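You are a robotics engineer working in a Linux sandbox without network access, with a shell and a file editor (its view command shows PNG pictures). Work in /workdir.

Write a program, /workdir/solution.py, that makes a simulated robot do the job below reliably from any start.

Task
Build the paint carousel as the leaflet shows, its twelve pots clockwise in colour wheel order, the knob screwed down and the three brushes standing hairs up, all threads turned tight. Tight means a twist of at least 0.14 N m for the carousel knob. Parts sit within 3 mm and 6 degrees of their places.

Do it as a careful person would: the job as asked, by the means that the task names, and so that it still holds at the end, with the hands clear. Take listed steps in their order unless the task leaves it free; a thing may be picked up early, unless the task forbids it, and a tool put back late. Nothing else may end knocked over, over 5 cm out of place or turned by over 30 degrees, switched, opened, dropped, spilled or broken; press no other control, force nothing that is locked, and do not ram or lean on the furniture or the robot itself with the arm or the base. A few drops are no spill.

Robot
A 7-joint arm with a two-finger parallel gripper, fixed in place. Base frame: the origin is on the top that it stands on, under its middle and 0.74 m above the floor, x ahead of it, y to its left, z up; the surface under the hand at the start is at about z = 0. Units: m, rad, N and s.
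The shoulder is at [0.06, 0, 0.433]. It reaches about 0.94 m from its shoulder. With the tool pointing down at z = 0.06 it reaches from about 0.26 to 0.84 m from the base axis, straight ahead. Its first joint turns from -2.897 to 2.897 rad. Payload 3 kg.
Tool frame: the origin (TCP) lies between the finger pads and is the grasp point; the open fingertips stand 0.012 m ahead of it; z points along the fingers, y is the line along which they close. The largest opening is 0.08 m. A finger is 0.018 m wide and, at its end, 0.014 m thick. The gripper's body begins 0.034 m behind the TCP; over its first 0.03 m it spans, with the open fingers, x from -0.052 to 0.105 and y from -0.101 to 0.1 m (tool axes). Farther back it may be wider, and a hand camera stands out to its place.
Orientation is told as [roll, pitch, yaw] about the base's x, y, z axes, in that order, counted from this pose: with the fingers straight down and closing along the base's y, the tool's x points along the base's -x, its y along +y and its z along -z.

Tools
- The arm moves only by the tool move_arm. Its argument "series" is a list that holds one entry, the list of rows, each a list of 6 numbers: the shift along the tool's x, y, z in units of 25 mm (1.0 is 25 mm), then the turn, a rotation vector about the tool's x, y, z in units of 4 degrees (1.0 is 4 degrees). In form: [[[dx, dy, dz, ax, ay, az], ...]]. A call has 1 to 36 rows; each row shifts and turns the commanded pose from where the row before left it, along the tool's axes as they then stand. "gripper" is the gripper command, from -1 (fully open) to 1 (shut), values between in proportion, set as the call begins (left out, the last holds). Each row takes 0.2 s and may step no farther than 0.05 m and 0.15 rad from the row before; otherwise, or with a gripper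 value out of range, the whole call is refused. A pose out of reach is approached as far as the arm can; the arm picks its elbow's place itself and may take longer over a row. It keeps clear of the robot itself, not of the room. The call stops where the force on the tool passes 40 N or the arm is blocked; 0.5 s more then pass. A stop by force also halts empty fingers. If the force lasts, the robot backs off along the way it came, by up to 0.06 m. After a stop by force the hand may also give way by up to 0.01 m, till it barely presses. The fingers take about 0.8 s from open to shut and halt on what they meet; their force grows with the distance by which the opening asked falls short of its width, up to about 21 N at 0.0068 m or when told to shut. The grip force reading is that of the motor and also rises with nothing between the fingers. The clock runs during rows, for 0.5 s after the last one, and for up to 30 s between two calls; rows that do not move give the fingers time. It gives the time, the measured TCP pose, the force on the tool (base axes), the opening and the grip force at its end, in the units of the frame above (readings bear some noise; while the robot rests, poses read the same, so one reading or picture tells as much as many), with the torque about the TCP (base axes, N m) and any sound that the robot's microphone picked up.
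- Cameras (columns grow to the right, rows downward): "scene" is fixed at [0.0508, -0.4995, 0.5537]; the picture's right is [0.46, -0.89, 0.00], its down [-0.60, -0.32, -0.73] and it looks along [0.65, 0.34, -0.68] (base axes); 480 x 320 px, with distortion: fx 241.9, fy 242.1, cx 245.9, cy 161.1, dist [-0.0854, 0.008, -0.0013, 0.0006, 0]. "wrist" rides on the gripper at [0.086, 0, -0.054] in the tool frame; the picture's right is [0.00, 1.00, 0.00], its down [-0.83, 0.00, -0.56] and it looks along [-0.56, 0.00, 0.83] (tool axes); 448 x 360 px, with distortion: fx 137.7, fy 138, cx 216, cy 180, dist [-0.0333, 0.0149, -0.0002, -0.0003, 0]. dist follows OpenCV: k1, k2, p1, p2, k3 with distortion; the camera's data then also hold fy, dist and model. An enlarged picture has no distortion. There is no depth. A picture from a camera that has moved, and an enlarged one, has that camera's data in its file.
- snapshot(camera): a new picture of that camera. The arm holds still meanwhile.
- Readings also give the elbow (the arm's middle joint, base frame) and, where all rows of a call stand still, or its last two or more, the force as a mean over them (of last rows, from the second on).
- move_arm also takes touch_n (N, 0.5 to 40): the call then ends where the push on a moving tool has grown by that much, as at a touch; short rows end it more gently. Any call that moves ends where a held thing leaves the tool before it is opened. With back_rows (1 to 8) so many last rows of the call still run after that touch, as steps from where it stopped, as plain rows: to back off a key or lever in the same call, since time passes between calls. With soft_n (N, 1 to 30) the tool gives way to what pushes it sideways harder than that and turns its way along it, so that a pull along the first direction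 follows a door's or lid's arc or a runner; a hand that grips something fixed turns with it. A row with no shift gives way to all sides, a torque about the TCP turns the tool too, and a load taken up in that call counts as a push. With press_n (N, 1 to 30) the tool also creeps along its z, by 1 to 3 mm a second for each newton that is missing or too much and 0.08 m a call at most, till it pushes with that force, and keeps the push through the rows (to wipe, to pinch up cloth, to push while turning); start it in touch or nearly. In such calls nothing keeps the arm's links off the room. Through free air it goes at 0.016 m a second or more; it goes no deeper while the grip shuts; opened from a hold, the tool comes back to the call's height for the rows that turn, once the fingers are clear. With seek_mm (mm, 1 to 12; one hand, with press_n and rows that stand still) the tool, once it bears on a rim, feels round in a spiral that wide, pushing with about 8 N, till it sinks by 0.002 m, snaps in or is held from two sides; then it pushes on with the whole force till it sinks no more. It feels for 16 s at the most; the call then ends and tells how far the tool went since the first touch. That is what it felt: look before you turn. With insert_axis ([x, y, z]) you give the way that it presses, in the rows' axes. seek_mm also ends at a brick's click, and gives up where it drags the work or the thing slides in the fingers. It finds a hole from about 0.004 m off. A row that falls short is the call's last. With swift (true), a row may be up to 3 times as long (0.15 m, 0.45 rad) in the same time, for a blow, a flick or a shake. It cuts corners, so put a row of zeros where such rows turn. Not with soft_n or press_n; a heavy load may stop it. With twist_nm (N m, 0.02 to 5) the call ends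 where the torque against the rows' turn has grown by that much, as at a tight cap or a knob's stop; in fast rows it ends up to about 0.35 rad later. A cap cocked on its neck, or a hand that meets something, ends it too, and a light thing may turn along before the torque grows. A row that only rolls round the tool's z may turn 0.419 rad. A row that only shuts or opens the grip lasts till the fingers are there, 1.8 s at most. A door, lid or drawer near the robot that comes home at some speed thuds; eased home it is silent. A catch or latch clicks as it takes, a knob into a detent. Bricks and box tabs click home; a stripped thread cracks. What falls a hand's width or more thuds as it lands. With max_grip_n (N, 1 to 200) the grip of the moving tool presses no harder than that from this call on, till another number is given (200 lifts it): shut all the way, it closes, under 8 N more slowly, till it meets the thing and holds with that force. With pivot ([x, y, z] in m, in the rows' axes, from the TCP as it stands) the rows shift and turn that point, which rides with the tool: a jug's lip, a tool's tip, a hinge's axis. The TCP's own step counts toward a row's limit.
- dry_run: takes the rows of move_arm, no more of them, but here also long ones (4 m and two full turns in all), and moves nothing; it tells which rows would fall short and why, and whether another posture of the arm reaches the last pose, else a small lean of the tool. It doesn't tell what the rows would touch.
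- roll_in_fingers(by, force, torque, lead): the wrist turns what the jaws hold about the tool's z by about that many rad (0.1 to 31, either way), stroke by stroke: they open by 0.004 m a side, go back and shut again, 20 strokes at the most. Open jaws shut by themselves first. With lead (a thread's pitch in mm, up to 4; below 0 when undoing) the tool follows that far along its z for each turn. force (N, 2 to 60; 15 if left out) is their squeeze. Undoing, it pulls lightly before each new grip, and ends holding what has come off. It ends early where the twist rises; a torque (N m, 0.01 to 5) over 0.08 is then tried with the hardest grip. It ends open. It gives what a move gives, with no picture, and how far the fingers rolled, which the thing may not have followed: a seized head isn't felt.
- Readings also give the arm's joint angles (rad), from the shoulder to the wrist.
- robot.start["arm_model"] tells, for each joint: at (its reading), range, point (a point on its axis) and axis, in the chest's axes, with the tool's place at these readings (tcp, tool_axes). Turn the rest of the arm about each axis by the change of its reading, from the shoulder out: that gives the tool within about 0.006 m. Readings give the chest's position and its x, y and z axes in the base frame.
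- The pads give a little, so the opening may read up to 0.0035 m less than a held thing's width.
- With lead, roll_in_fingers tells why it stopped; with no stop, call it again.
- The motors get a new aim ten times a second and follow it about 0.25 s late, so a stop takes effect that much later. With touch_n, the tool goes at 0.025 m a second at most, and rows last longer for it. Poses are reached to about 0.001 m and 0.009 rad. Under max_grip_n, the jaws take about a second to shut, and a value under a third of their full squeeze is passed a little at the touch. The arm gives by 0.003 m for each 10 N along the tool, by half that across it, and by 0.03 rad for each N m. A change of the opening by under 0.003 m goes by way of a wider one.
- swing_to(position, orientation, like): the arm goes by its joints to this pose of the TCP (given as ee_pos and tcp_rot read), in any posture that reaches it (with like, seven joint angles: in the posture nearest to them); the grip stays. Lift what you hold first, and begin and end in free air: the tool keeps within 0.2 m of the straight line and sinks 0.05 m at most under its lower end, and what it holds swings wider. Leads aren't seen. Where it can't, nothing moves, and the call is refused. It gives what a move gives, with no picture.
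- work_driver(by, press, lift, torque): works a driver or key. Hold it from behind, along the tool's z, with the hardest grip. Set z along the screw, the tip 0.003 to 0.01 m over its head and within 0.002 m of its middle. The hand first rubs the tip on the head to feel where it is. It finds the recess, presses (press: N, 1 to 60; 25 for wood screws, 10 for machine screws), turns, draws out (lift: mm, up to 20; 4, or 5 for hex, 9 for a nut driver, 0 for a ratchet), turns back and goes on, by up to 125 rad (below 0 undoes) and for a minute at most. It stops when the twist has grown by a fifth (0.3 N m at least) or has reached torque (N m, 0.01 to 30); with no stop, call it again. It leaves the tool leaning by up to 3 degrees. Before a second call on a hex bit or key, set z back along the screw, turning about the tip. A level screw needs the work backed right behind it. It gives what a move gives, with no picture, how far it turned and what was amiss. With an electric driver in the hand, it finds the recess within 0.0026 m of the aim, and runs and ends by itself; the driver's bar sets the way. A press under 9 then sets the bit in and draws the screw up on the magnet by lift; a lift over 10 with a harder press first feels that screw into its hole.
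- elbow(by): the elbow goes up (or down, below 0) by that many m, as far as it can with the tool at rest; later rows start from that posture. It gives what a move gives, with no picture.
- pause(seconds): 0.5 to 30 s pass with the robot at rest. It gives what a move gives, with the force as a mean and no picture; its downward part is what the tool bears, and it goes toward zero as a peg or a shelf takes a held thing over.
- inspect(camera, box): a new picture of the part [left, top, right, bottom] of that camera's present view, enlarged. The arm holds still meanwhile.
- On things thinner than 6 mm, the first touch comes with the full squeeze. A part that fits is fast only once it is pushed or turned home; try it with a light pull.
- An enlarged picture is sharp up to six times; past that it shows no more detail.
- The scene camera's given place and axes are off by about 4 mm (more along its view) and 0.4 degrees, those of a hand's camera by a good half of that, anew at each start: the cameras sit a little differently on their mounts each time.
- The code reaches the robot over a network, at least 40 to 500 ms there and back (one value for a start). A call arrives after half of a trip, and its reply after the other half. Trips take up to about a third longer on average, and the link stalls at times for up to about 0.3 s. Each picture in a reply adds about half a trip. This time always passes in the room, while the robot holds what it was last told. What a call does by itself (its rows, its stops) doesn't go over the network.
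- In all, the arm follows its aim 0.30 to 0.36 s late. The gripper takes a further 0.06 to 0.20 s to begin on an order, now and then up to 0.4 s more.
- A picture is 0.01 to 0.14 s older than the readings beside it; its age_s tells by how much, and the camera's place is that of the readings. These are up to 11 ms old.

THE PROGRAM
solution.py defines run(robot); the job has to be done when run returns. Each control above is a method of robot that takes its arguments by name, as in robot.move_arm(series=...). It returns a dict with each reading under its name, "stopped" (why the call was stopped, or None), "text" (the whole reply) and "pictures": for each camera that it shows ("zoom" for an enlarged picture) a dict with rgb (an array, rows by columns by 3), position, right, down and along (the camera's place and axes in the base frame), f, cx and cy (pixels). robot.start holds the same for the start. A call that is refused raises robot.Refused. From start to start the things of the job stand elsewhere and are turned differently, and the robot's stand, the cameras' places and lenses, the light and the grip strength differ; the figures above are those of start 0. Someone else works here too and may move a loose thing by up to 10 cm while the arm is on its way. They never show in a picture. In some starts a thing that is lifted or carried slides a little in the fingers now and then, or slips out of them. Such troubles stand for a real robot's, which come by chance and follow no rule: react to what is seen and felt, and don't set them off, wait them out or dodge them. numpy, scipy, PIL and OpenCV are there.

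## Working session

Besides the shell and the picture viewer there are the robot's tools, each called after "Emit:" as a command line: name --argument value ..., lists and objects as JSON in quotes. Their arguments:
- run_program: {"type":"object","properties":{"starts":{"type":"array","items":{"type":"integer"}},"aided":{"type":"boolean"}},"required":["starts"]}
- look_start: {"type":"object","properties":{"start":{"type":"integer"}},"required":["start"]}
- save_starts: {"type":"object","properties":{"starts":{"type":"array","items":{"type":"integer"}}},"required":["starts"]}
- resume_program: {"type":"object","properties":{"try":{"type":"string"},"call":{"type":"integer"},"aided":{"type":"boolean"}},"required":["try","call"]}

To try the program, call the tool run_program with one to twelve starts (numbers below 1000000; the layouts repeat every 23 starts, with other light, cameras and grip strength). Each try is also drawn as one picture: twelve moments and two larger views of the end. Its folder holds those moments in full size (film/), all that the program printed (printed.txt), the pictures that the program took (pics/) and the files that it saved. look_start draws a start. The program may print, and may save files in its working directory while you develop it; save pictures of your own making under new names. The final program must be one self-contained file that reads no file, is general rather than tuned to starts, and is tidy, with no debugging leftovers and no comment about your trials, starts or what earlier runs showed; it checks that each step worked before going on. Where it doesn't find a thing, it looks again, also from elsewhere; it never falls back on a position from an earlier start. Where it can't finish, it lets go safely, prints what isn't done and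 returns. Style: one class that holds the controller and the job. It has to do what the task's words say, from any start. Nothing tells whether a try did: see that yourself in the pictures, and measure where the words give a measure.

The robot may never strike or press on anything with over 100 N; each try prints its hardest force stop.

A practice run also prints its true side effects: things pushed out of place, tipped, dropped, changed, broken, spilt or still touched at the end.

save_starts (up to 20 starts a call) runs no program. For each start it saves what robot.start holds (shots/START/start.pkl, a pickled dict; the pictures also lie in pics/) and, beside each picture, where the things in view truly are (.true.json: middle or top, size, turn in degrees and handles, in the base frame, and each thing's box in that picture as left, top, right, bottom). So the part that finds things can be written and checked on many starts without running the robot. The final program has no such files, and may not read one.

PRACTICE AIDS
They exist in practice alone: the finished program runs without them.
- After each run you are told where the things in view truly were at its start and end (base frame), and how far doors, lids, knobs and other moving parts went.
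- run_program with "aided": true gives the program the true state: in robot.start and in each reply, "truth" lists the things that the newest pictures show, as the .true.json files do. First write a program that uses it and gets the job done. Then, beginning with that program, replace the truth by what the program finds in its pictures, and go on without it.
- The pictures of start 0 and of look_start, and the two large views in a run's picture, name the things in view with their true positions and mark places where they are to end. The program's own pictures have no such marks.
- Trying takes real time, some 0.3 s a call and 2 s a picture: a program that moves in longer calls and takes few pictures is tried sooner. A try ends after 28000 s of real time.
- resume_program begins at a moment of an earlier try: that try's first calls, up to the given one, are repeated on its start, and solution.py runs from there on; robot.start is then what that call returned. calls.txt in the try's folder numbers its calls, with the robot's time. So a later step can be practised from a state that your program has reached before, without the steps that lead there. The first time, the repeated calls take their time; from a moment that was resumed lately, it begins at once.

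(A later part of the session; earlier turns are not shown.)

```bash
cd /workdir; cat src/40_measure.py
```

```text
    # ------------------------------------------------------------ measuring

    def snap(self, points=None, margin=0.):
        """A wrist picture, enlarged about these points and a margin round them, or of the whole view."""
        size, optics = np.array([448, 360]), self.optics
        low, half = np.zeros(2), size / 2
        if points is not None:
            local = ((np.atleast_2d(points) - self.tcp) @ self.axes - CAMERA) @ CAMERA_AXES.T
            depth = np.maximum(local[:, 2:], .02)
            pixels = local[:, :2] / depth * optics["f"] + [optics["cx"], optics["cy"]]
            room = margin * np.linalg.norm(local, axis=1, keepdims=True) / depth**2 * optics["f"]
            first, last = np.clip((pixels - room).min(0), 0, size), np.clip((pixels + room).max(0), 0, size)
            half = size / 2 * np.clip(((last - first) / size).max(), 1 / 6, 1)
            low = np.clip((first + last) / 2 - half, 0, size - 2 * half)
        box = [int(round(edge)) for edge in (*low, *(low + 2 * half))]
        return self.make_view(self.robot.inspect(camera="wrist", box=box)["pictures"]["zoom"])

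    def edges(self, view, points, tangents, reach, lens=None):
        """The strongest edge across the outline near each point: pixels, normals, weights."""
        pixels = self.project(view, points, lens)
        along = self.project(view, points + 1e-4 * tangents, lens) - pixels
        along /= np.linalg.norm(along, axis=1, keepdims=True) + 1e-12
        normals = np.c_[along[:, 1], -along[:, 0]]
        steps = np.arange(-reach - 1, reach + 1.01, .5)
        profile = 0
        for shift in (-1, 0, 1):
            where = np.float32(pixels[:, None] + shift * along[:, None] + steps[:, None] * normals[:, None])
            profile += cv2.remap(view.rgb, where[..., 0], where[..., 1], cv2.INTER_LINEAR,
                                 borderMode=cv2.BORDER_REPLICATE) / 3
        slope = np.linalg.norm(profile[:, 2:] - profile[:, :-2], axis=2) / (profile[:, 1:-1].mean(2) + 60)
        steps, rows = steps[1:-1], np.arange(len(points))
        best = 1 + np.argmax((slope * np.exp(-.5 * (steps / reach)**2))[:, 1:-1], 1)
        before, peak, after = (slope[rows, best + k] for k in (-1, 0, 1))
        offsets = steps[best] + .5 * np.clip(.5 * (before - after) / np.minimum(before - 2 * peak + after, -1e-9), -1, 1)
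        index = np.int32(np.clip(pixels.round(), 0, np.array(view.clear.shape[::-1]) - 1))
        visible = view.clear[index[:, 1], index[:, 0]] > 0
        weights = visible * (peak >= before) * (peak >= after) * np.minimum(peak / .05, 1)
        return Record(pixels=pixels + offsets[:, None] * normals, normals=normals, weights=weights,
                      offsets=offsets, visible=visible)

    def edge_score(self, view, points, tangents, width):
        """How strongly the picture changes across each of many outlines, 0 to 1."""
        pixels = self.project(view, points)
        along = self.project(view, points + 1e-4 * tangents) - pixels
        across = along[..., ::-1] * [1, -1] / (np.linalg.norm(along, axis=-1, keepdims=True) + 1e-12)
        width = max(1., width * view.f / np.linalg.norm(points.mean((0, 1)) - view.position))
        rgb = cv2.GaussianBlur(view.rgb, (0, 0), width / 2)
        left, right = (cv2.remap(rgb, np.float32(pixels + side * across), None, cv2.INTER_LINEAR,
                                 borderMode=cv2.BORDER_REPLICATE) for side in (-width, width))
        slope = np.linalg.norm(left - right, axis=-1) / ((left + right).mean(-1) / 2 + 60)
        visible = cv2.remap(view.clear, np.float32(pixels), None, cv2.INTER_NEAREST)
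        return (np.tanh(slope / .25) * visible).sum(-1) / np.maximum(visible.sum(-1), .6 * points.shape[1])

    def fit(self, views, outlines, place, guess, reaches=(.002, .001, .0005), spread=None, free_lens=False):
        """Moves an outline onto the edges in the views.

        place(x) gives the outline's turn and shift for the unknowns x; with free_lens the last
        six of them are the camera's offset.  spread holds them near the guess.  Returns x and
        the share of the visible outline that lies on an edge.
        """
        x = guess = np.array(guess, float)

        def lens(x):
            return x[-6:] if free_lens else self.lens

        def posed(x):
            turn, shift = place(x)
            return [(points @ turn.T + shift, tangents @ turn.T) for points, tangents in outlines]

        def find(x, reach):
            return [self.edges(view, points, tangents, max(2., round(reach * scale)), lens(x))
                    for view, (points, tangents), scale in zip(views, posed(x), scales)]

        def misses(x):
            rows = [((self.project(view, points, lens(x)) - edge.pixels) * edge.normals).sum(1) * edge.weights
                    for view, (points, _), edge in zip(views, posed(x), found)]
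            return np.concatenate(rows + ([] if spread is None else [(x - guess) / spread]))

        scales = [view.f / np.linalg.norm(points.mean(0) - view.position)
                  for view, (points, _) in zip(views, posed(x))]
        for reach in reaches:
            found = find(x, reach)
            x = least_squares(misses, x, loss="cauchy", x_scale=1e-3, max_nfev=12,
                              f_scale=max(.6, reach * np.mean(scales) / 4)).x
        support = [np.sum(edge.weights * (np.abs(edge.offsets) < max(1.2, .0005 * scale)))
                   / max(edge.visible.sum(), 20) for edge, scale in zip(find(x, .001), scales)]
        return x, min(support)

    def colour_share(self, view, part, turn, shifts):
        """For each shift of a part, how much of its upper side shows the part's colour there."""
        form, up, colour = part.shape, turn[2], part.colour
        if abs(up[2]) > (.99 if part.kind == "brush" else .7):
            patch = np.vstack([circle([0, 0, form.face[1] * (up[2] > 0)], form.face[0] * share,
                                      np.arange(count) * 2 * np.pi / count) for share, count in ((.5, 8), (.8, 16))])
        else:
            length, colour = (HANDLE.length, HANDLE.colour) if part.kind == "brush" else (form.height, colour)
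            patch = np.vstack([circle([0, 0, z], form.grip[0], np.arctan2(up[1], up[0]) + np.array([-.5, 0, .5]))
                               for z in length * np.array([.06, .12, .3, .5, .7, .78, .86, .94])])
        pixels = np.float32(self.project(view, shifts[:, None] + patch @ turn.T))
        match = colour_match(cv2.cvtColor(view.rgb, cv2.COLOR_RGB2HSV), colour)
        match, visible = (cv2.remap(layer, pixels, None, cv2.INTER_NEAREST) for layer in (match, view.clear))
        return (match * visible).sum(1) / np.maximum(visible.sum(1), 10)

    def outline_in(self, view, part):
        """A part's outline in a view, in its own frame; of a standing brush, the upper end alone."""
        turn, shift = part_frame(part)
        points, tangents = outline(part.shape, (self.eye(view)[0] - shift) @ turn)
        shown = points[:, 2] >= (.08 if part.kind == "brush" and not part.tilt else -1)
        return points[shown], tangents[shown]

    def slide_onto(self, views, part, window):
        """The part, shifted within a window to where edges and colour fit it best, with that score."""
        turn, shift = part_frame(part)
        steps = np.mgrid[-window:window:21j, -window:window:21j, :1].reshape(3, -1).T
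        scores = 1
        for view in views:
            points, tangents = self.outline_in(view, part)
            colour = self.colour_share(view, part, turn, shift + steps)
            scores *= (colour > .3) * np.minimum(colour, .8) * self.edge_score(
                view, points @ turn.T + (shift + steps)[:, None], tangents @ turn.T, window / 10)
        return changed(part, xy=part.xy + steps[np.argmax(scores), :2], score=scores.max())

    def fit_part(self, views, part, reach, free):
        """The part as it best meets the edges, with its support; unless free, height and tilt are kept."""
        form, (turn, shift) = part.shape, part_frame(part)
        half = np.array([0, 0, form.height / 2])

        def place(x):
            turned = Rotation.from_rotvec(x[3:]).as_matrix() @ turn
            return turned, shift + turn @ half + x[:3] - turned @ half

        spread = [1, 1, .001, .03, .03, .03] if free else [1, 1, 1e-7, 1e-6, 1e-6, .05 if part.tilt else 1e-6]
        x, support = self.fit(views, [self.outline_in(view, part) for view in views], place, np.zeros(6),
                              (reach,) * (1 + 2 * free) + (.001, .0005), spread)
        turned, moved = place(x)
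        found = changed(part, xy=part.xy + x[:2], facing=np.arctan2(turned[1, 2], turned[0, 2]), score=support)
        if free:
            tilt = np.arccos(turned[2, 2].clip(-1, 1))
            z = moved[2] - stance(form, found.xy, 0, tilt)[1][2]
            square = round(tilt / (np.pi / 2)) * np.pi / 2
            found.tilt = square if abs(tilt - square) * max(form.radius, form.height / 2) < .002 else tilt
            found.z = part.z if z < part.z + .003 else z
        return found

    def locate(self, views, guesses, window=.012, free=False):
        """The best of some guesses at how a part stands or lies, made exact; None if none shows."""
        guesses = sorted((self.slide_onto(views, guess, window) for guess in guesses), key=lambda guess: -guess.score)
        found = [self.fit_part(views, guess, max(window / 8, .0015), free) for guess in guesses[:6] if guess.score > 0]
        return max((part for part in found if part.score > .35), key=lambda part: part.score, default=None)

    @staticmethod
    def adopt(part, found):
        """Takes a measured place as the part's own."""
        part.xy, part.z, part.tilt, part.facing, part.state = found.xy, found.z, found.tilt, found.facing, "loose"
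        if part.z == part.shape.rest > 0 and not part.tilt:
            part.home = part.xy

    def sharpen(self, views, part):
        """The part as measured in the view that shows it best."""
        def quality(view):
            point = np.r_[part.xy, part.shape.face[1]]
            column, row = np.int32(self.project(view, point))
            shown = 0 <= row < len(view.clear) and 0 <= column < view.clear.shape[1] and view.clear[row, column]
            return shown * view.f / np.linalg.norm(point - view.position)**3

        return part.kind != "foot" and self.locate([max(views, key=quality)], [part]) or part

    def calibrate(self):
        """Finds the camera's offset on its mount from views all round the brush block."""
        block, views, places = self.parts["block"], [], []
        for k, turn in enumerate(np.linspace(-1.5, 3.2, 6)):
            lean, height, back = (.35, .17, 0) if k % 2 else (0, .27, .1)
            try:
                self.look_down(block.xy, height, lean, back, turn)
            except RuntimeError:
                continue
            view = self.snap(np.r_[block.xy, .04], .05)
            rough = self.find_parts([view], [block], (block.xy - .07, block.xy + .07))
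            found = rough and self.locate([view], [changed(block, xy=rough["block"])])
            if found:
                views.append(view)
                places.append(found.xy)
        if len(views) < 4:
            raise RuntimeError("the brush block was not seen from enough sides")
        rim = ring_outline([[0, 0, block.shape.height]], block.shape.radius)
        x, support = self.fit(views, [rim] * len(views), lambda x: (np.eye(3), np.r_[x[:2], 0]),
                              np.r_[np.mean(places, 0), self.lens],
                              (.012, .008, .005, .003, .002, .001, .0005, .0005),
                              np.r_[1, 1, [.004] * 3, [.006] * 3], free_lens=True)
        if support < .45:
            raise RuntimeError("the views of the brush block disagree")
        block.xy, self.lens = x[:2], x[2:]

    def fit_leaflet(self, views):
        """Fits the leaflet's lower and side edges exactly."""
        sheet = self.leaflet
        along, up = np.r_[sheet.along, 0], np.r_[LEAFLET.run * sheet.back, LEAFLET.top]
        steps = np.linspace(.04, .96, 40)[:, None]
        shown = joined(((steps - .5) * LEAFLET.width * along, np.tile(along, (40, 1))),
                       *[(side * LEAFLET.width * along + steps * up, np.tile(up, (40, 1))) for side in (-.5, .5)])

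        def place(x):
            return turn_z(x[2]), np.r_[sheet.middle + x[0] * sheet.back + x[1] * sheet.along, 0]

        views = sorted(views, key=lambda view: np.linalg.norm(view.position[:2] - sheet.middle))[:12]
        starts = np.mgrid[-.012:.0121:.004, -.06:.0601:.004, :1].reshape(3, -1).T
        points = shown[0] + np.array([place(x)[1] for x in starts])[:, None]
        best = starts[np.argmax(sum(self.edge_score(view, points, shown[1], .004) for view in views))]
        x, _ = self.fit(views, [shown] * len(views), place, best, (.008, .005, .003, .002), (.01, .01, .02))
        turn, shift = place(x)
        self.leaflet = Record(middle=shift[:2], back=turn[:2, :2] @ sheet.back, along=turn[:2, :2] @ sheet.along,
                              half=LEAFLET.width / 2 + .001)

    def follow_moves(self):
        """Looks round, and goes after any standing part that seems moved; True if the hand did go."""
        view = self.snap()
        self.hide_tall(view)
        middle, went = view.position[:2], False
        near = [part for part in self.standing() if np.linalg.norm(part.xy - middle) < .4 and part.z < .02]
        for name, xy in self.find_parts([view], near, (middle - .3, middle + .3), .6).items():
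            part = self.parts[name]
            if (.015 < np.linalg.norm(xy - part.xy) < .15
                    and self.colour_share(view, part, np.eye(3), np.r_[part.xy, part.z][None]) < .3):
                self.look_down(xy, .3)
                close = self.snap(np.r_[xy, part.z], part.shape.radius + .05)
                self.hide_tall(close)
                self.adopt(part, self.locate([close], [changed(part, xy=xy)], .024) or part)
                went = True
        return went

    def hide_tall(self, view):
        """Hides the stand, the held part and the growing carousel in a view."""
        self.hide(view, box_skin(STAND.low, STAND.high, 1))
        if self.held:
            self.hide(view, self.load() @ self.axes.T + self.tcp, .002)
        for part in self.parts.values():
            if part.state == "mounted":
                self.hide_part(view, part)

    def hide_part(self, view, part, above=-1.):
        """Hides those pieces of a part that reach above a height."""
        turn, shift = part_frame(part)
        for radius, z0, z1 in part.shape.solids:
            points = ring_outline([[0, 0, z0], [0, 0, z1]], radius + .002)[0] @ turn.T + shift
            if points[:, 2].max() > above:
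                self.hide(view, points)

    def hide_others(self, view, part):
        """Hides all that is known, bar one part and the broad discs that it may lie on."""
        sheet = self.leaflet
        self.hide(view, box_skin(STAND.low, STAND.high, 1))
        self.hide(view, np.array([[*sheet.middle + side * sheet.half * sheet.along + up * LEAFLET.run * sheet.back,
                                   up * LEAFLET.top] for side in (-1, 1) for up in (0, 1)]))
        for other in self.parts.values():
            if other.state in ("loose", "mounted") and other is not part:
                self.hide_part(view, other, {"foot": .03, "turntable": other.z + .02}.get(other.kind, -1.))

    def measure_post(self):
        """Finds the post from above, by its tip while that shows, and what now lies around it."""
        foot, block = self.foot, self.parts["block"]
        base = self.parts["turntable"] if self.parts["turntable"].state == "mounted" else foot
        self.look_down(foot.xy, .3)
        if self.follow_moves():
            self.look_down(foot.xy, .3)
        found = self.find_parts([self.snap(np.r_[foot.xy, 0], .24)], [base], (foot.xy - .27, foot.xy + .27))
        if not found:
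            raise RuntimeError(f"the {base.name} is not where it was")
        if np.linalg.norm(found[base.name] - foot.xy) > .012:
            self.set_post(found[base.name])
            self.look_down(foot.xy, .3)
        marks = [(block.shape.radius, BRUSH_HOLES.rim)] if block.state == "mounted" else foot.shape.marks
        view = self.snap(np.r_[foot.xy, POST.top], marks[-1][0] + .016)
        points, tangents = joined(*[ring_outline([[0, 0, z]], radius) for radius, z in marks])
        shifts = np.mgrid[-.014:.014:.0005, -.014:.014:.0005, :1].reshape(3, -1).T + np.r_[foot.xy, 0]
        rough = shifts[np.argmax(self.edge_score(view, points + shifts[:, None], tangents, .0005))]
        xy, support = self.fit([view], [(points, tangents)], lambda x: (np.eye(3), np.r_[x, 0]), rough[:2],
                               (.0005, .0005))
        if support < .5:
            raise RuntimeError("the post does not show")
        self.set_post(xy)

    def set_post(self, xy):
        shift = xy - self.foot.xy
        for part in self.parts.values():
            if part.state == "mounted":
                part.xy = part.xy + shift

    def measure_part(self, part):
        """Measures a part afresh from where the hand waits over it."""
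        turn, shift = part_frame(part)
        points = skin(part.shape) @ turn.T + shift
        view = self.snap(points[points[:, 2] > points[:, 2].max() - .07], .016)
        if part.z < .02:
            self.hide_tall(view)
        found = self.locate([view], [part])
        if found is None:
            part.state = "lost"
            raise RuntimeError(f"the {part.name} is not where it was")
        self.adopt(part, found)

    def view_held(self):
        """An enlarged picture of the held part, and a rule that gives its turn and shift for a hold."""
        part = self.held
        core = np.linalg.norm(skin(part.shape)[:, :2], axis=1) < .05
        view = self.snap(self.load()[core] @ self.axes.T + self.tcp, .006 if part.kind == "brush" else .009)
        tool = view.axes.T @ CAMERA_AXES
        tcp, tool = view.position - tool @ CAMERA, self.axes

        def place(x):
            turn = tool @ tool_axes(0., x[3]).T
            return turn, tcp - turn @ x[:3]

        return view, place

    def learn_hold(self, resting):
        """Finds where a freshly gripped part is in the hand, and where exactly its edges show.

        While it still rests on something, its height and tilt are known.
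        """
        view, place = self.view_held()
        hold, (eye, axes) = self.hold, self.eye(view)
        x = np.r_[hold.offset, hold.lean]
        for _ in range(1 if resting else 2):
            turn, shift = place(x)
            points, tangents = outline(self.held.shape, (eye - shift) @ turn)
            if resting:
                level = np.abs([np.cos(hold.tilt), .3, np.sin(hold.tilt), 0])
                x, support = self.fit([view], [(points, tangents)], place, x, (.0015, .001, .0005),
                                      .001 * level + 1e-6)
            else:
                x, support = self.search_hold(view, place, (points, tangents), x)
        if support < .3:
            raise RuntimeError(f"the {self.held.name} does not sit properly in the hand")
        turn, shift = place(x)
        points = points @ turn.T + shift
        depth = (points - eye) @ axes[2] / view.f
        edge = self.edges(view, points, tangents @ turn.T, max(2., round(.0006 / depth.mean())))
        points += (edge.offsets * depth)[:, None] * edge.normals @ axes[:2]
        self.hold = changed(hold, offset=x[:3], lean=x[3],
                            outline=(((points - shift) @ turn)[edge.weights > .5], tangents[edge.weights > .5]))

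    def search_hold(self, view, place, shown, start):
        """The offset and lean, near a start, at which the held part's outline meets its edges; and the support."""
        tilt = .4 * (self.held.kind in ("pot", "brush", "turntable"))
        step = .025 if self.held.kind == "brush" else .08
        changes = np.mgrid[-.009:.0121:.001, :1, -.004:.0121:.002, -tilt:tilt + .01:step].reshape(4, -1).T
        turns, shifts = map(np.array, zip(*map(place, start + changes)))
        turns = turns.transpose(0, 2, 1)
        scores = self.edge_score(view, shown[0] @ turns + shifts[:, None], shown[1] @ turns, .0007)
        scores -= .15 * np.abs(changes[:, 3])
        fits = [self.fit([view], [shown], place, start + change, (.001, .0005, .0005),
                         spread=(.003, .0003, .001, .01 if tilt else 1e-4))
                for change in changes[np.argsort(-scores)[:5]]]
        return max(fits, key=lambda fit: fit[1] - .5 * abs(fit[0][3] - start[3]))

    def measure_hold(self):
        """Measures how the held part now sits between the fingers; True if it has slid."""
        view, place = self.view_held()
        start = np.r_[self.hold.offset, self.hold.lean]
        x, support = self.fit([view], [self.hold.outline], place, start, (.0005,), (1, 1, 1e-7, 1e-6))
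        if support > .7 and np.linalg.norm(x - start) < .0005:
            return False
        x, support = self.search_hold(view, place, self.hold.outline, start)
        if support < .4:
            raise RuntimeError(f"the {self.held.name} does not sit properly in the hand")
        self.hold = changed(self.hold, offset=x[:3], lean=x[3])
        return np.linalg.norm((x - start) * [1, 1, 1, self.held.shape.height / 2]) > .0007

    def fit_turned(self, view, shown, period):
        """The turn about the post at which an outline centred on it best meets the edges."""
        angles = np.arange(0, period, .0005 / np.linalg.norm(shown[0][:, :2], axis=1).mean())
        turns = np.array([turn_z(angle).T for angle in angles])
        return angles[np.argmax(self.edge_score(view, shown[0] @ turns + np.r_[self.foot.xy, 0],
                                                shown[1] @ turns, .0012))]

    def read_wheel(self):
        """Looks down on the turntable: finds its pockets, and which pots sit in theirs."""
        self.look_down(self.foot.xy, .3)
        view = self.snap(np.r_[self.foot.xy, .06], .135)
        top, steps = POCKETS.floor + .046, -np.arange(12) * np.pi / 6
        chart = self.chart([view], top, self.foot.xy - .14, self.foot.xy + .14, .001)
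        angles = np.radians(np.arange(360))
        cells = np.int32((.14 + POCKETS.ring * heading(angles)) / .001)
        shows = np.array([disc_response(colour_match(chart.hsv, pot.colour), .017, .001)[cells[:, 1], cells[:, 0]]
                          for pot in self.pots])
        mounted = np.array([pot.state == "mounted" for pot in self.pots])
        if mounted.any():
            total = sum(np.roll(shows[k], 30 * k) for k in np.flatnonzero(mounted))
            angle = angles[np.argmax(total)]
        else:
            pockets = ring_outline(circle([0, 0, POCKETS.rim], POCKETS.ring, steps), POCKETS.radius)
            angle = self.fit_turned(view, pockets, np.pi / 6) + steps
            angle = angle[np.argmax(heading(angle) @ self.leaflet.back)]
        seated = mounted & (shows[np.arange(12), np.int32(np.degrees(angle + steps).round()) % 360] > .3)
        centres = circle([0, 0, 0], POCKETS.ring, steps)
        shown = joined(*[ring_outline([centre + [0, 0, top if full else POCKETS.rim]],
                                      .0165 if full else POCKETS.radius) for centre, full in zip(centres, seated)])
        x, support = self.fit([view], [shown], lambda x: (turn_z(x[2]), np.r_[x[:2], 0]),
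                              np.r_[self.foot.xy, angle], (.003, .002, .001, .001))
        if support < .3 or np.linalg.norm(x[:2] - self.foot.xy) > .004:
            raise RuntimeError("the turntable's pockets do not show")
        self.pockets = x[:2] + POCKETS.ring * heading(x[2] + steps)
        for k in np.flatnonzero(mounted):
            self.pots[k].xy, self.pots[k].state = self.pockets[k], "mounted" if seated[k] else "lost"

    def read_block(self):
        """Looks down on the mounted block and finds its empty brush holes."""
        self.look_down(self.foot.xy, .3)
        view = self.snap(np.r_[self.foot.xy, BRUSH_HOLES.rim], .04)
        for brush in self.brushes:
            if brush.state == "mounted":
                self.hide_part(view, brush)
        steps = np.arange(3) * 2 * np.pi / 3
        holes = ring_outline(circle([0, 0, BRUSH_HOLES.rim], BRUSH_HOLES.ring, steps), BRUSH_HOLES.radius)
        angle = self.fit_turned(view, holes, 2 * np.pi / 3)
        shown = joined(holes, ring_outline([[0, 0, BRUSH_HOLES.rim]], SHAPES["block"].radius))
        x, support = self.fit([view], [shown], lambda x: (turn_z(x[2]), np.r_[x[:2], 0]),
                              np.r_[self.foot.xy, angle])
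        if support < .4 or np.linalg.norm(x[:2] - self.foot.xy) > .003:
            raise RuntimeError("the block's holes do not show")
        self.holes = [xy for xy in x[:2] + BRUSH_HOLES.ring * heading(x[2] + steps)
                      if all(np.linalg.norm(xy - brush.xy) > .015 for brush in self.brushes if brush.state == "mounted")]
```

```bash
cd /workdir; cat src/45_search.py src/50_move.py
```

```text
    # ------------------------------------------------------------ looking for parts

    def survey(self, radius=.35):
        """Sweeps the camera over the table from high up."""
        def station(side):
            return np.r_[WAIST + radius * heading(side), .5, side, .08]

        self.follow(self.within_reach(self.line(self.pose, np.r_[self.tcp[:2], .44, self.pose[3:]]))[0])
        views = []
        for direction in (-1, 1):
            side = 0 if direction < 0 else .45
            while abs(side) < 1.9:
                if self.walls:
                    try:
                        self.travel(station(side))
                    except RuntimeError:
                        break
                elif not self.follow(self.arc(self.pose, station(side), .04)):
                    break
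                for box in ([0, 0, 448, 360], [122, 0, 310, 151], [142, 118, 290, 237]):
                    views.append(self.make_view(self.robot.inspect(camera="wrist", box=box)["pictures"]["zoom"]))
                green = is_table(views[-3].rgb[60:225])
                if (green[:, 250:] if direction > 0 else green[:, :182]).mean() < .04:
                    break
                side += direction * .45
        return views

    def find_all(self, views):
        """Finds the rack and all parts as they stand before the work begins."""
        self.rack = None
        for part in self.parts.values():
            part.state, part.xy = "lost", None
        self.find_rack(views)
        parts = [part for part in self.parts.values() if part.kind != "brush"]
        for large in (True, False):
            group = [part for part in parts if (part.shape.radius > .027) == large]
            for name, xy in self.find_parts(views, group).items():
                self.adopt(self.parts[name], self.sharpen(views, changed(self.parts[name], xy=xy)))

    def get_bearings(self, attempt):
        """Maps the table, calibrates the camera, and maps it again with the calibrated camera."""
        views = self.survey((.35, .42)[attempt % 2])
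        self.map_room(views)
        self.find_all(views)
        if "lost" in (self.foot.state, self.parts["block"].state) or not self.rack:
            raise RuntimeError("the foot, the brush block or the rack was not found")
        self.calibrate()
        self.map_room(views)
        self.fit_leaflet(views)
        self.find_all(views)
        if self.foot.state == "loose":
            self.foot.state = "mounted"

    def sits(self, part, xy, z, tolerance=.0025):
        """Looks at a place from the side, if need be from two; True if the part stands there."""
        form, turn = part.shape, self.pose[3] - bearing(self.pose)
        tolerance = .012 if part.kind == "brush" else tolerance
        for turn in (None, turn + (1.5 if turn < .8 else -1.5)):
            self.look_down(xy, z + form.height + .15 + form.radius / 2, 0, .12, turn)
            view = self.snap(np.r_[xy, z + form.face[1]], form.radius + .025)
            found = self.locate([view], [changed(part, xy=xy, z=z, tilt=0.)], tolerance + .004)
            if found and np.linalg.norm(found.xy - xy) < tolerance:
                return True
        return False

    def floors(self, part, xy):
        """The heights at which a part may rest at a place."""
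        away = np.linalg.norm(xy - self.foot.xy)
        if self.parts["turntable"].state == "mounted" and away < SHAPES["turntable"].radius:
            return [POCKETS.rim, POCKETS.floor]
        if away < self.foot.shape.radius:
            return [.012, .018]
        return sorted({0., part.shape.rest})

    def examine(self, part, xy):
        """Looks at a patch of a part's colour from above and from the side; True if it is that part."""
        form, floors, views = part.shape, self.floors(part, xy), []
        level, size = floors[0] + min(form.radius, form.height / 2), max(form.radius, form.height * .6) + .025
        for back, lean in ((0, .35), (.11, 0)):
            self.look_down(xy, level + .12 + size, lean, back)
            views.append(self.snap(np.r_[xy, level], size))
            self.hide_others(views[-1], part)
            if not back:
                blobs = self.blobs(views, changed(part, xy=xy), level, (xy - size, xy + size), .001)
                if not blobs:
                    return False
                xy = blobs[0].xy
        facings = blobs[0].angle + np.arange(24) * np.pi / 12
        if part.kind == "brush":
            stances = [(tilt, facing) for tilt in (1.57, 1.4, 1.25, 1.1) for facing in facings[::12]]
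            shift = (form.height - HANDLE.length) / 2
        else:
            stances, shift = [(0., 0.)] + [(np.pi / 2, facing) for facing in facings if form.height > form.radius], 0
            stances += [(np.pi, 0.)] * (part.kind == "knob")
        found = self.locate(views, [changed(part, xy=xy + shift * np.sin(tilt) * heading(facing), z=z, tilt=tilt,
                                            facing=facing) for tilt, facing in stances for z in floors], .012, True)
        if found:
            if form.printed and not found.tilt and self.face_is_blank(views[0], found):
                found.tilt = np.pi
            self.adopt(part, found)
        return bool(found)

    def face_is_blank(self, view, part):
        radius, height = part.shape.face
        face = np.vstack([circle([*part.xy, part.z + height], radius * share, np.arange(60) * np.pi / 30)
                          for share in np.linspace(.35, .8, 8)])
        shades = cv2.remap(view.rgb.sum(2), np.float32(self.project(view, face))[None], None, cv2.INTER_LINEAR)
        return np.mean(np.abs(np.log(shades / np.median(shades))) > .2) < .03

    def find(self, part):
        """Looks for a lost part: where it may have settled, round its last place, then all over the table."""
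        near = part.xy
        for xy, z, state in self.berths(part) if near is not None else ():
            if np.linalg.norm(xy - near) < .03 and self.sits(part, xy, z):
                self.adopt(part, changed(part, xy=xy, z=z, tilt=0.))
                part.state = state
                return
        for attempt in range(2 * (near is None), 4):
            if attempt < 2:
                self.look_down(near, .33, .35 * (1 - attempt), .12 * attempt, (None, 2.5)[attempt])
                views = [self.snap(), self.snap(np.r_[near, 0], .17)]
            else:
                views = self.survey((.35, .45)[attempt - 2])
            if part.kind == "brush":
                self.find_rack(views)
                if part.state != "lost":
                    return
            for view in views:
                self.hide_others(view, part)
            for blob in self.blobs(views, part, min(part.shape.radius, .02), self.bounds)[:4]:
                if self.examine(part, blob.xy):
                    return
        raise RuntimeError(f"the {part.name} is nowhere to be seen")

    def berths(self, part):
        """The holes and pegs that a part can drop into or onto: (xy, z, the state it then has)."""
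        places = [] if part.home is None else [(part.home, part.shape.rest, "loose")]
        if part.kind == "brush" and self.holes is not None:
            places += [(xy, BRUSH_HOLES.floor, "mounted") for xy in self.holes]
        elif part.kind == "pot" and self.pockets is not None:
            places.append((self.pockets[list(WHEEL).index(part.name)], POCKETS.floor, "mounted"))
        elif part.kind in SEATS and part.kind != "knob":
            places.append((self.foot.xy, SEATS[part.kind], "mounted"))
        return places

    # ------------------------------------------------------------ moving

    def read(self, reading):
        """Takes in the robot's reply; notices when the held part has left the hand."""
        self.reading = reading
        self.tcp, self.joints = np.array(reading["ee_pos"]), np.array(reading["joint angles"])
        self.axes = Rotation.from_euler("xyz", reading["tcp_rot"]).as_matrix() @ TOOL_DOWN
        about = bearing(self.tcp) - self.joints[4] - self.joints[6]
        yaw = about + wrap(np.arctan2(-self.axes[0, 1], self.axes[1, 1]) - about)
        self.pose = np.r_[self.tcp, yaw, np.arctan2(self.axes[2, 0], -self.axes[2, 2])]
        self.opening = reading["gripper_width"]
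        if self.held and self.opening < max(self.held.shape.grip[0], .005):
            part, self.held = self.held, None
            part.state, part.xy, part.z, part.tilt = "lost", self.tcp[:2], 0., 0.
            raise RuntimeError(f"the {part.name} slipped out of the fingers")
        return reading

    def follow(self, poses, **options):
        """Runs the tool through the poses; False if it was stopped."""
        poses = np.vstack([self.line(start, end, .045) for start, end in zip([self.pose, *poses], poses)])
        for first in range(0, len(poses), 35):
            rows, place, axes = [], self.tcp, self.axes
            for pose in poses[first:first + 35]:
                goal = tool_axes(pose[3], pose[4])
                turn = Rotation.from_matrix(axes.T @ goal).as_rotvec(degrees=True)
                rows.append([float(n) for n in (*((pose[:3] - place) @ axes / .025), *(turn / 4))])
                place, axes = pose[:3], goal
            if self.read(self.robot.move_arm(series=[rows + [[0.] * 6]], **options))["stopped"]:
                return False
            if np.linalg.norm(self.tcp - place) > .012:
                return False
        return True

    @staticmethod
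    def line(start, end, step=.025):
        """Poses on the straight way from start (left out) to end."""
        count = max(np.linalg.norm(end[:3] - start[:3]) / step, np.linalg.norm(end[3:] - start[3:]) / .12, 1)
        return np.linspace(start, end, int(np.ceil(count)) + 1)[1:]

    @staticmethod
    def arc(start, end, step=.025, bulge=0.):
        """Poses on a way that curves round the arm's base, bulging outward by so much."""
        polar = [np.r_[np.linalg.norm(pose[:2] - WAIST), bearing(pose), pose[2:]] for pose in (start, end)]
        change = polar[1] - polar[0]
        length = np.linalg.norm([abs(change[0]) + 3 * abs(bulge), change[1] * max(polar[0][0], polar[1][0]),
                                 change[2]])
        count = int(np.ceil(max(length / step, np.linalg.norm(change[3:]) / .11, 1)))
        way = np.linspace(*polar, count + 1)[1:]
        way[:, 0] += bulge * np.sin(np.linspace(0, np.pi, count + 1)[1:])
        return np.c_[WAIST + way[:, :1] * heading(way[:, 1]), way[:, 2:]]

    def go(self, pose):
        if not self.follow(self.line(self.pose, pose)):
            raise RuntimeError("the arm was held up")

    def feel(self, pose, step=.005, force=4.):
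        """Moves slowly and stops at a touch; False if there was one."""
        return self.follow(self.line(self.pose, pose, step), touch_n=force)

    def settle(self, pose):
        """Takes out the arm's small errors at a pose."""
        for _ in range(2):
            if np.linalg.norm(self.tcp - pose[:3]) > .0008:
                self.follow(self.line(self.pose, pose))

    def seek(self):
        """Presses the held part down and feels round till it sinks."""
        self.read(self.robot.move_arm(series=[[[0.] * 6] * 3], press_n=7, seek_mm=3,
                                      insert_axis=(-self.axes[2]).tolist()))

    def set_jaws(self, opening):
        """Opens the jaws to a width; 0 shuts them hard."""
        command = float(np.clip(1 - 2 * opening / JAW_SPAN, -1, 1))
        self.read(self.robot.move_arm(series=[[[0.] * 6] * 3], gripper=command))

    def swing(self, pose, joints):
        """Goes to a pose in the given posture, by the joints, if that way is clear."""
        way = np.linspace(self.joints, joints, 16)
        tcp, tool, _, _ = self.forward(way)
        if self.hand_gaps(tcp, tool, self.opening, self.load()).min() < .02 or self.arm_gaps(way).min() < .01:
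            return False
        turn = Rotation.from_matrix(tool_axes(pose[3], pose[4]) @ TOOL_DOWN).as_euler("xyz")
        try:
            reading = self.robot.swing_to(position=pose[:3].tolist(), orientation=turn.tolist(),
                                          like=joints.tolist())
        except self.robot.Refused:
            return False
        self.read(self.robot.pause(seconds=.5))
        return not reading["stopped"]

    def within_reach(self, poses):
        """As inverse, after shifting the poses that it misses toward the middle of the arm's range."""
        def solve(poses):
            joints, reached = self.inverse(poses)
            return joints, reached & (self.arm_gaps(joints)[:, :len(STAND_COLUMNS)].min(1) > .01)

        poses = poses.copy()
        joints, reached = solve(poses)
        step = .012 * heading(bearing(poses)) * np.sign(.55 - np.linalg.norm(poses[:, :2] - WAIST, axis=1))[:, None]
        for count in range(1, 12):
            missed = np.flatnonzero(~reached)
            if len(missed):
                shifted = poses[missed] + np.c_[count * step[missed], np.zeros((len(missed), 3))]
                postures, better = solve(shifted)
                poses[missed[better]], joints[missed[better]], reached[missed] = shifted[better], postures[better], better
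        return poses, joints, reached

    def plan_travel(self, goal):
        """The lowest safe way to a pose: the legs up, across and down, and the posture after the second."""
        load, start = self.load(), self.pose
        local = np.vstack([HAND, finger_points(self.opening)] + ([] if load is None else [load]))
        hang = max(-(local @ tool_axes(0., pose[4]).T)[:, 2].min() for pose in (start, goal))
        far = np.linalg.norm(goal[:2] - start[:2]) > .02 or np.abs(goal[3:] - start[3:]).max() > .1
        levels = np.arange(.075 + hang if far else min(start[2], goal[2]), .56, .025)

        def roomy(gaps, margin):
            return np.all(gaps >= np.minimum(gaps[[0, -1]].min(0) - .002, margin))

        for margin, bulge in ((.025, 0), (.025, -.06), (.025, .06), (.02, -.15), (.008, 0)):
            for level in levels:
                ends = [np.r_[pose[:2], max(level, pose[2]), pose[3:]] for pose in (start, goal)]
                legs = [self.line(start, ends[0]), self.arc(*ends, bulge=bulge), self.line(ends[1], goal)]
                across = slice(len(legs[0]) - 1, -len(legs[2]))
                if not roomy(self.pose_gaps(np.vstack(legs)[across], self.opening, load), margin):
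                    continue
                way, joints, reached = self.within_reach(np.vstack(legs))
                if not reached[across.start + 3 if margin < .01 else 0:].all():
                    continue
                gaps = np.c_[self.pose_gaps(way, self.opening, load), self.arm_gaps(joints)]
                if gaps[across][-1].min() > MIN_GAP and roomy(gaps[across], margin) and roomy(gaps, margin / 3):
                    return np.split(way, [across.start + 1, across.stop]), joints[across][-1]
        raise RuntimeError("there is no clear way for the arm")

    def travel(self, goal):
        """Goes up, across and down to a pose."""
        (up, across, down), posture = self.plan_travel(goal)
        if up[-1, 2] > self.tcp[2] + .002 and not self.follow(up):
            raise RuntimeError("the arm was held up")
        arrived = self.follow(across)
        if self.reading["stopped"] and np.linalg.norm(self.reading["ft_force"]) > 10:
            raise RuntimeError("the arm met something on its way")
        arrived &= np.abs(self.pose[3:] - goal[3:]).max() < .04
        if not arrived or np.abs(self.joints - posture).max() > .45:
            if not self.swing(across[-1], posture) and not arrived:
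                raise RuntimeError("the arm cannot get there")
        if np.linalg.norm(self.tcp - goal[:3]) > .002 and not self.follow(down):
            raise RuntimeError("the arm was held up")

    def look_down(self, xy, height, lean=.35, back=0., turn=None):
        """Puts the camera over a place, or back from it, at this height or as near to that as is safe."""
        side = bearing(xy)
        turns = np.arange(-1.75, 3.4, .25)
        wish = self.pose[3] - bearing(self.pose) if turn is None else turn
        yaws = side + turns[np.argsort(np.abs(turns - wish))][:None if turn is None else 5]
        inward = heading(side) * np.sign(.55 - np.linalg.norm(xy - WAIST))
        options = sorted(((rise, shift) for rise in np.arange(0, .55 - height, .04) for shift in (0, .04, .08, .12)),
                         key=lambda option: option[0] + 2 * option[1])
        for rise, shift in options:
            camera = np.c_[xy + shift * inward - back * heading(yaws), height + rise + 0 * yaws]
            poses = np.c_[camera - tool_axes(yaws, lean) @ CAMERA, yaws, lean + 0 * yaws]
            ahead = np.arctan2(np.sum((xy - camera[:, :2]) * heading(yaws), 1), min(height - .04, .15) + rise)
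            poses = poses[(ahead + lean < .8) & (self.pose_gaps(poses, self.opening, self.load()).min(1) > .025)]
            if len(poses):
                joints, reached = self.inverse(poses)
                poses = poses[reached & (self.arm_gaps(joints).min(1) > .025)]
            if len(poses):
                self.travel(poses[0])
                return
        raise RuntimeError("the camera cannot get a view from above")

    # ------------------------------------------------------------ planning grips

    def way_out(self, pose, opening, load, lift, skip):
        """Poses that lead from a pose up into free air: a lift, maybe a step aside, then up."""
        local = np.vstack([HAND, finger_points(opening)] + ([] if load is None else [load]))
        clear = max(.068 - (local @ tool_axes(0., pose[4]).T)[:, 2].min(), pose[2] + lift + .03)
        asides = [np.zeros(2)] + [distance * heading(pose[3] + k * np.pi / 4)
                                  for distance in (.02, .045, .08, .12) for k in (4, 0, 3, 5, 1, 7, 2, 6)]
        best = None
        for aside in asides:
            for rise in (lift, lift + .02)[:1 + aside.any()]:
                corners = [pose + np.r_[0, 0, rise, 0, 0], pose + np.r_[aside, rise, 0, 0],
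                           np.r_[pose[:2] + aside, clear, pose[3:]]]
                above = np.r_[corners[2][:2], max(clear, .26), pose[3:]]
                way = np.vstack([corners[:1], self.line(corners[0], corners[1], .012),
                                 self.line(corners[1], above, .018)])
                gap = self.pose_gaps(way, opening, load, skip).min()
                if gap > MIN_GAP and (best is None or gap > best[0] + .002):
                    best = gap, corners if aside.any() else corners[2:]
            if best and best[0] > min(.008, self.pose_gaps(pose[None], opening, None, skip).min() - .002):
                break

    def plan_reach(self, part, hold, xy, z):
        """The best way for the hand to take a part from a place, or to leave it there; None if there is none."""
        form, skip, side = part.shape, [part.name], bearing(xy)
        opening, load = self.jaw_opening(part) + 2 * abs(hold.sweep), self.load_points(part, hold)
        turns = np.arange(-1.85, 3.5, np.radians(5)) if hold.yaw is None else .8 + wrap(hold.yaw - side - .8)
        poses = grip_poses(form, hold, xy, z, side + turns)
        if abs(poses[0, 4]) > 1.65:
            return None
        gaps = self.pose_gaps(poses, opening, skip=skip)
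        poses, gaps = poses[gaps.min(1) > MIN_GAP], gaps[gaps.min(1) > MIN_GAP]
        if not len(poses):
            return None
        joints, reached = self.inverse(poses)
        gaps = np.c_[gaps, self.arm_gaps(joints).min(1)]
        slack = np.minimum(joints - self.model["range"][:, 0], self.model["range"][:, 1] - joints).min(1)
        costs = ((np.maximum(.018 - gaps, 0) / .01)**2).sum(1) + np.maximum(.35 - slack, 0) * 3
        costs += .05 * np.abs(poses[:, 3] - side - self.pose[3] + bearing(self.pose)) + .1 * np.abs(joints[:, 4])
        usable = np.flatnonzero(reached & (gaps.min(1) > MIN_GAP))
        on_post = z > .02 and np.linalg.norm(xy - self.foot.xy) < .025
        lift = POST.top + .012 - z if on_post else max(form.free, .02 * (z > .02))
        clear = max(lift, (load @ tool_axes(0., poses[0, 4]).T)[:, 2].max() + .017)
        for k in usable[np.argsort(costs[usable])][:12]:
            full = self.way_out(poses[k], 2 * form.grip[0], load, lift, skip)
            empty = full and self.way_out(poses[k], opening, None, clear, skip)
            if (empty and self.leads_up(full, 2 * form.grip[0], load, skip)
                    and self.leads_up(empty, opening, None, skip)):
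                return Record(pose=poses[k], opening=opening, full=full, empty=empty, hold=hold, xy=xy, z=z,
                              cost=costs[k])
        return None

    def leads_up(self, corners, opening, load, skip):
        """Whether the arm can follow a way out, and go on from its end to a travelling height."""
        onward = self.line(corners[-1], np.r_[corners[-1][:2], max(corners[-1][2], .27), corners[-1][3:]])
        way, joints, reached = self.within_reach(np.vstack([*corners, onward]))
        return (reached.all() and np.allclose(way[:len(corners)], corners) and self.arm_gaps(joints).min() > MIN_GAP
                and self.pose_gaps(way[len(corners):], opening, load, skip).min() > MIN_GAP)

    @staticmethod
    def jaw_opening(part):
        return 2 * part.shape.grip[0] + (.012 if part.kind == "pot" else .016)

    def holds(self, part, leans):
        """The grips on a part as it stands or lies, best first, high enough for the fingertips."""
        form, floor = part.shape, part.z * (part.z > .02)
        options = [(lean, 0., None, 0.) for lean in leans]
        if part.tilt:
            options = [(lean, sign * part.tilt, None if part.tilt == np.pi else part.facing + np.pi * (sign < 0), 0.)
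                       for sign in (1, -1) for lean in (.85, .72, .45, .25, 0, -.25, -.45, -.55)]
            options.sort(key=lambda option: abs(option[0] - option[1]))
        elif part.z == 0 and form.radius < .02:
            spare = (JAW_SPAN - self.jaw_opening(part)) / 2
            options += [(lean, 0., None, sweep) for lean in leans for sweep in (spare, -spare)]
        for lean, tilt, yaw, sweep in options:
            turn, shift = stance(form, np.zeros(2), part.z, tilt)
            point = np.array([0, 0, form.grip[1] if np.cos(tilt) > -.5 else form.height - form.grip[1]])
            height = (shift + turn @ point)[2] - floor
            thin = height < .008
            tip = .012 * np.cos(lean) + .0095 * abs(np.sin(lean)) + (.0008 if thin else .0025)
            rise = max(tip - height, .004 * (abs(tilt) == np.pi / 2))
            if sweep and abs(lean) > .4:
                rise = max(rise, form.height - form.grip[1] + .002)
            hold = Record(offset=point + rise * turn[2], lean=lean - tilt, tilt=tilt, yaw=yaw, sweep=sweep)
            x, _, z = self.load_points(part, hold).T
            meets_palm = ((z < -.0335) & (x > -.054) & (x < .0205)).any()
            seen_end_on = part.kind == "brush" and .9 < hold.lean < 1.15
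            if not (meets_palm or seen_end_on) and (not thin or abs(lean) < (.5 if tilt else .1)):
                yield hold

    def plan_drop(self, part, hold, xy, z, tilt=0.):
        """The way to leave a part at a place, let go as low as the hand can take it; or None."""
        hold = changed(hold, tilt=tilt, yaw=None, sweep=0.)
        tips = (finger_points(0) @ tool_axes(0., hold.lean + tilt).T)[:, 2].min()
        lowest = max(z, .001 - tips - grip_poses(part.shape, hold, xy, 0, 0)[0, 2])
        highest = POST.shoulder - .008 if z > .02 and part.kind in SEATS else .01 * (z == 0)
        for height in np.arange(lowest, max(highest, lowest + .001), .004):
            plan = self.plan_reach(part, hold, xy, height)
            if plan:
                plan.cost += (height - z) * (60 if z else 300)
                return plan
        return None

    def plan_rest(self, part, hold, spots):
        """The way to leave a part at one of these spots: standing if it can be done, else lying."""
        tilts = (np.pi / 2, -np.pi / 2)
        tilts = tilts + (1.2, -1.2) if part.kind == "brush" else (0., .2, -.2, .35, -.35) + tilts
        for tilt in tilts:
            for xy in spots:
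                plan = self.plan_drop(part, hold, xy, 0, tilt)
                if plan:
                    plan.cost += 6 * abs(tilt)
                    return plan
        return None

    def plan_move(self, part, leans, plan_leaving):
        """The way to take a part with the grip that also suits its leaving; or None."""
        best = None
        for rank, hold in enumerate(self.holds(part, leans)):
            handicap = 6 + .03 * rank if hold.sweep else .4 * rank
            if best and best[0] < handicap:
                break
            take = self.plan_reach(part, hold, part.xy, part.z)
            leave = take and (best is None or take.cost + handicap < best[0]) and plan_leaving(hold)
            if leave and (best is None or take.cost + leave.cost + handicap < best[0]):
                best = take.cost + leave.cost + handicap, take

    def free_spots(self, part, near):
        """Places on the table with room for a part and the hand, best first."""
        grid = np.stack(np.meshgrid(*[np.arange(a, b, .02) for a, b in zip(*self.bounds)]), -1).reshape(-1, 2)
        radius, reach = max(part.shape.radius, part.shape.height / 2), np.linalg.norm(grid - WAIST, axis=1)
        grid = grid[self.open_ground(grid) & self.on_table(grid, radius + .06) & (reach > .3) & (reach < .72)
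                    & (np.linalg.norm(grid - self.foot.xy, axis=1) > .21 + radius)]
        column = np.stack([np.c_[grid, np.full(len(grid), z)] for z in (.012, .08)], 1)
        room = self.gaps(column, radius + .06, [part.name]).min(1) + .06
        cost = np.linalg.norm(grid - near, axis=1) - 6 * room
        spots = []
        for xy in grid[np.argsort(cost)][:150]:
            if all(np.linalg.norm(xy - other) > .06 for other in spots):
                spots.append(xy)
        return spots[:6]
```

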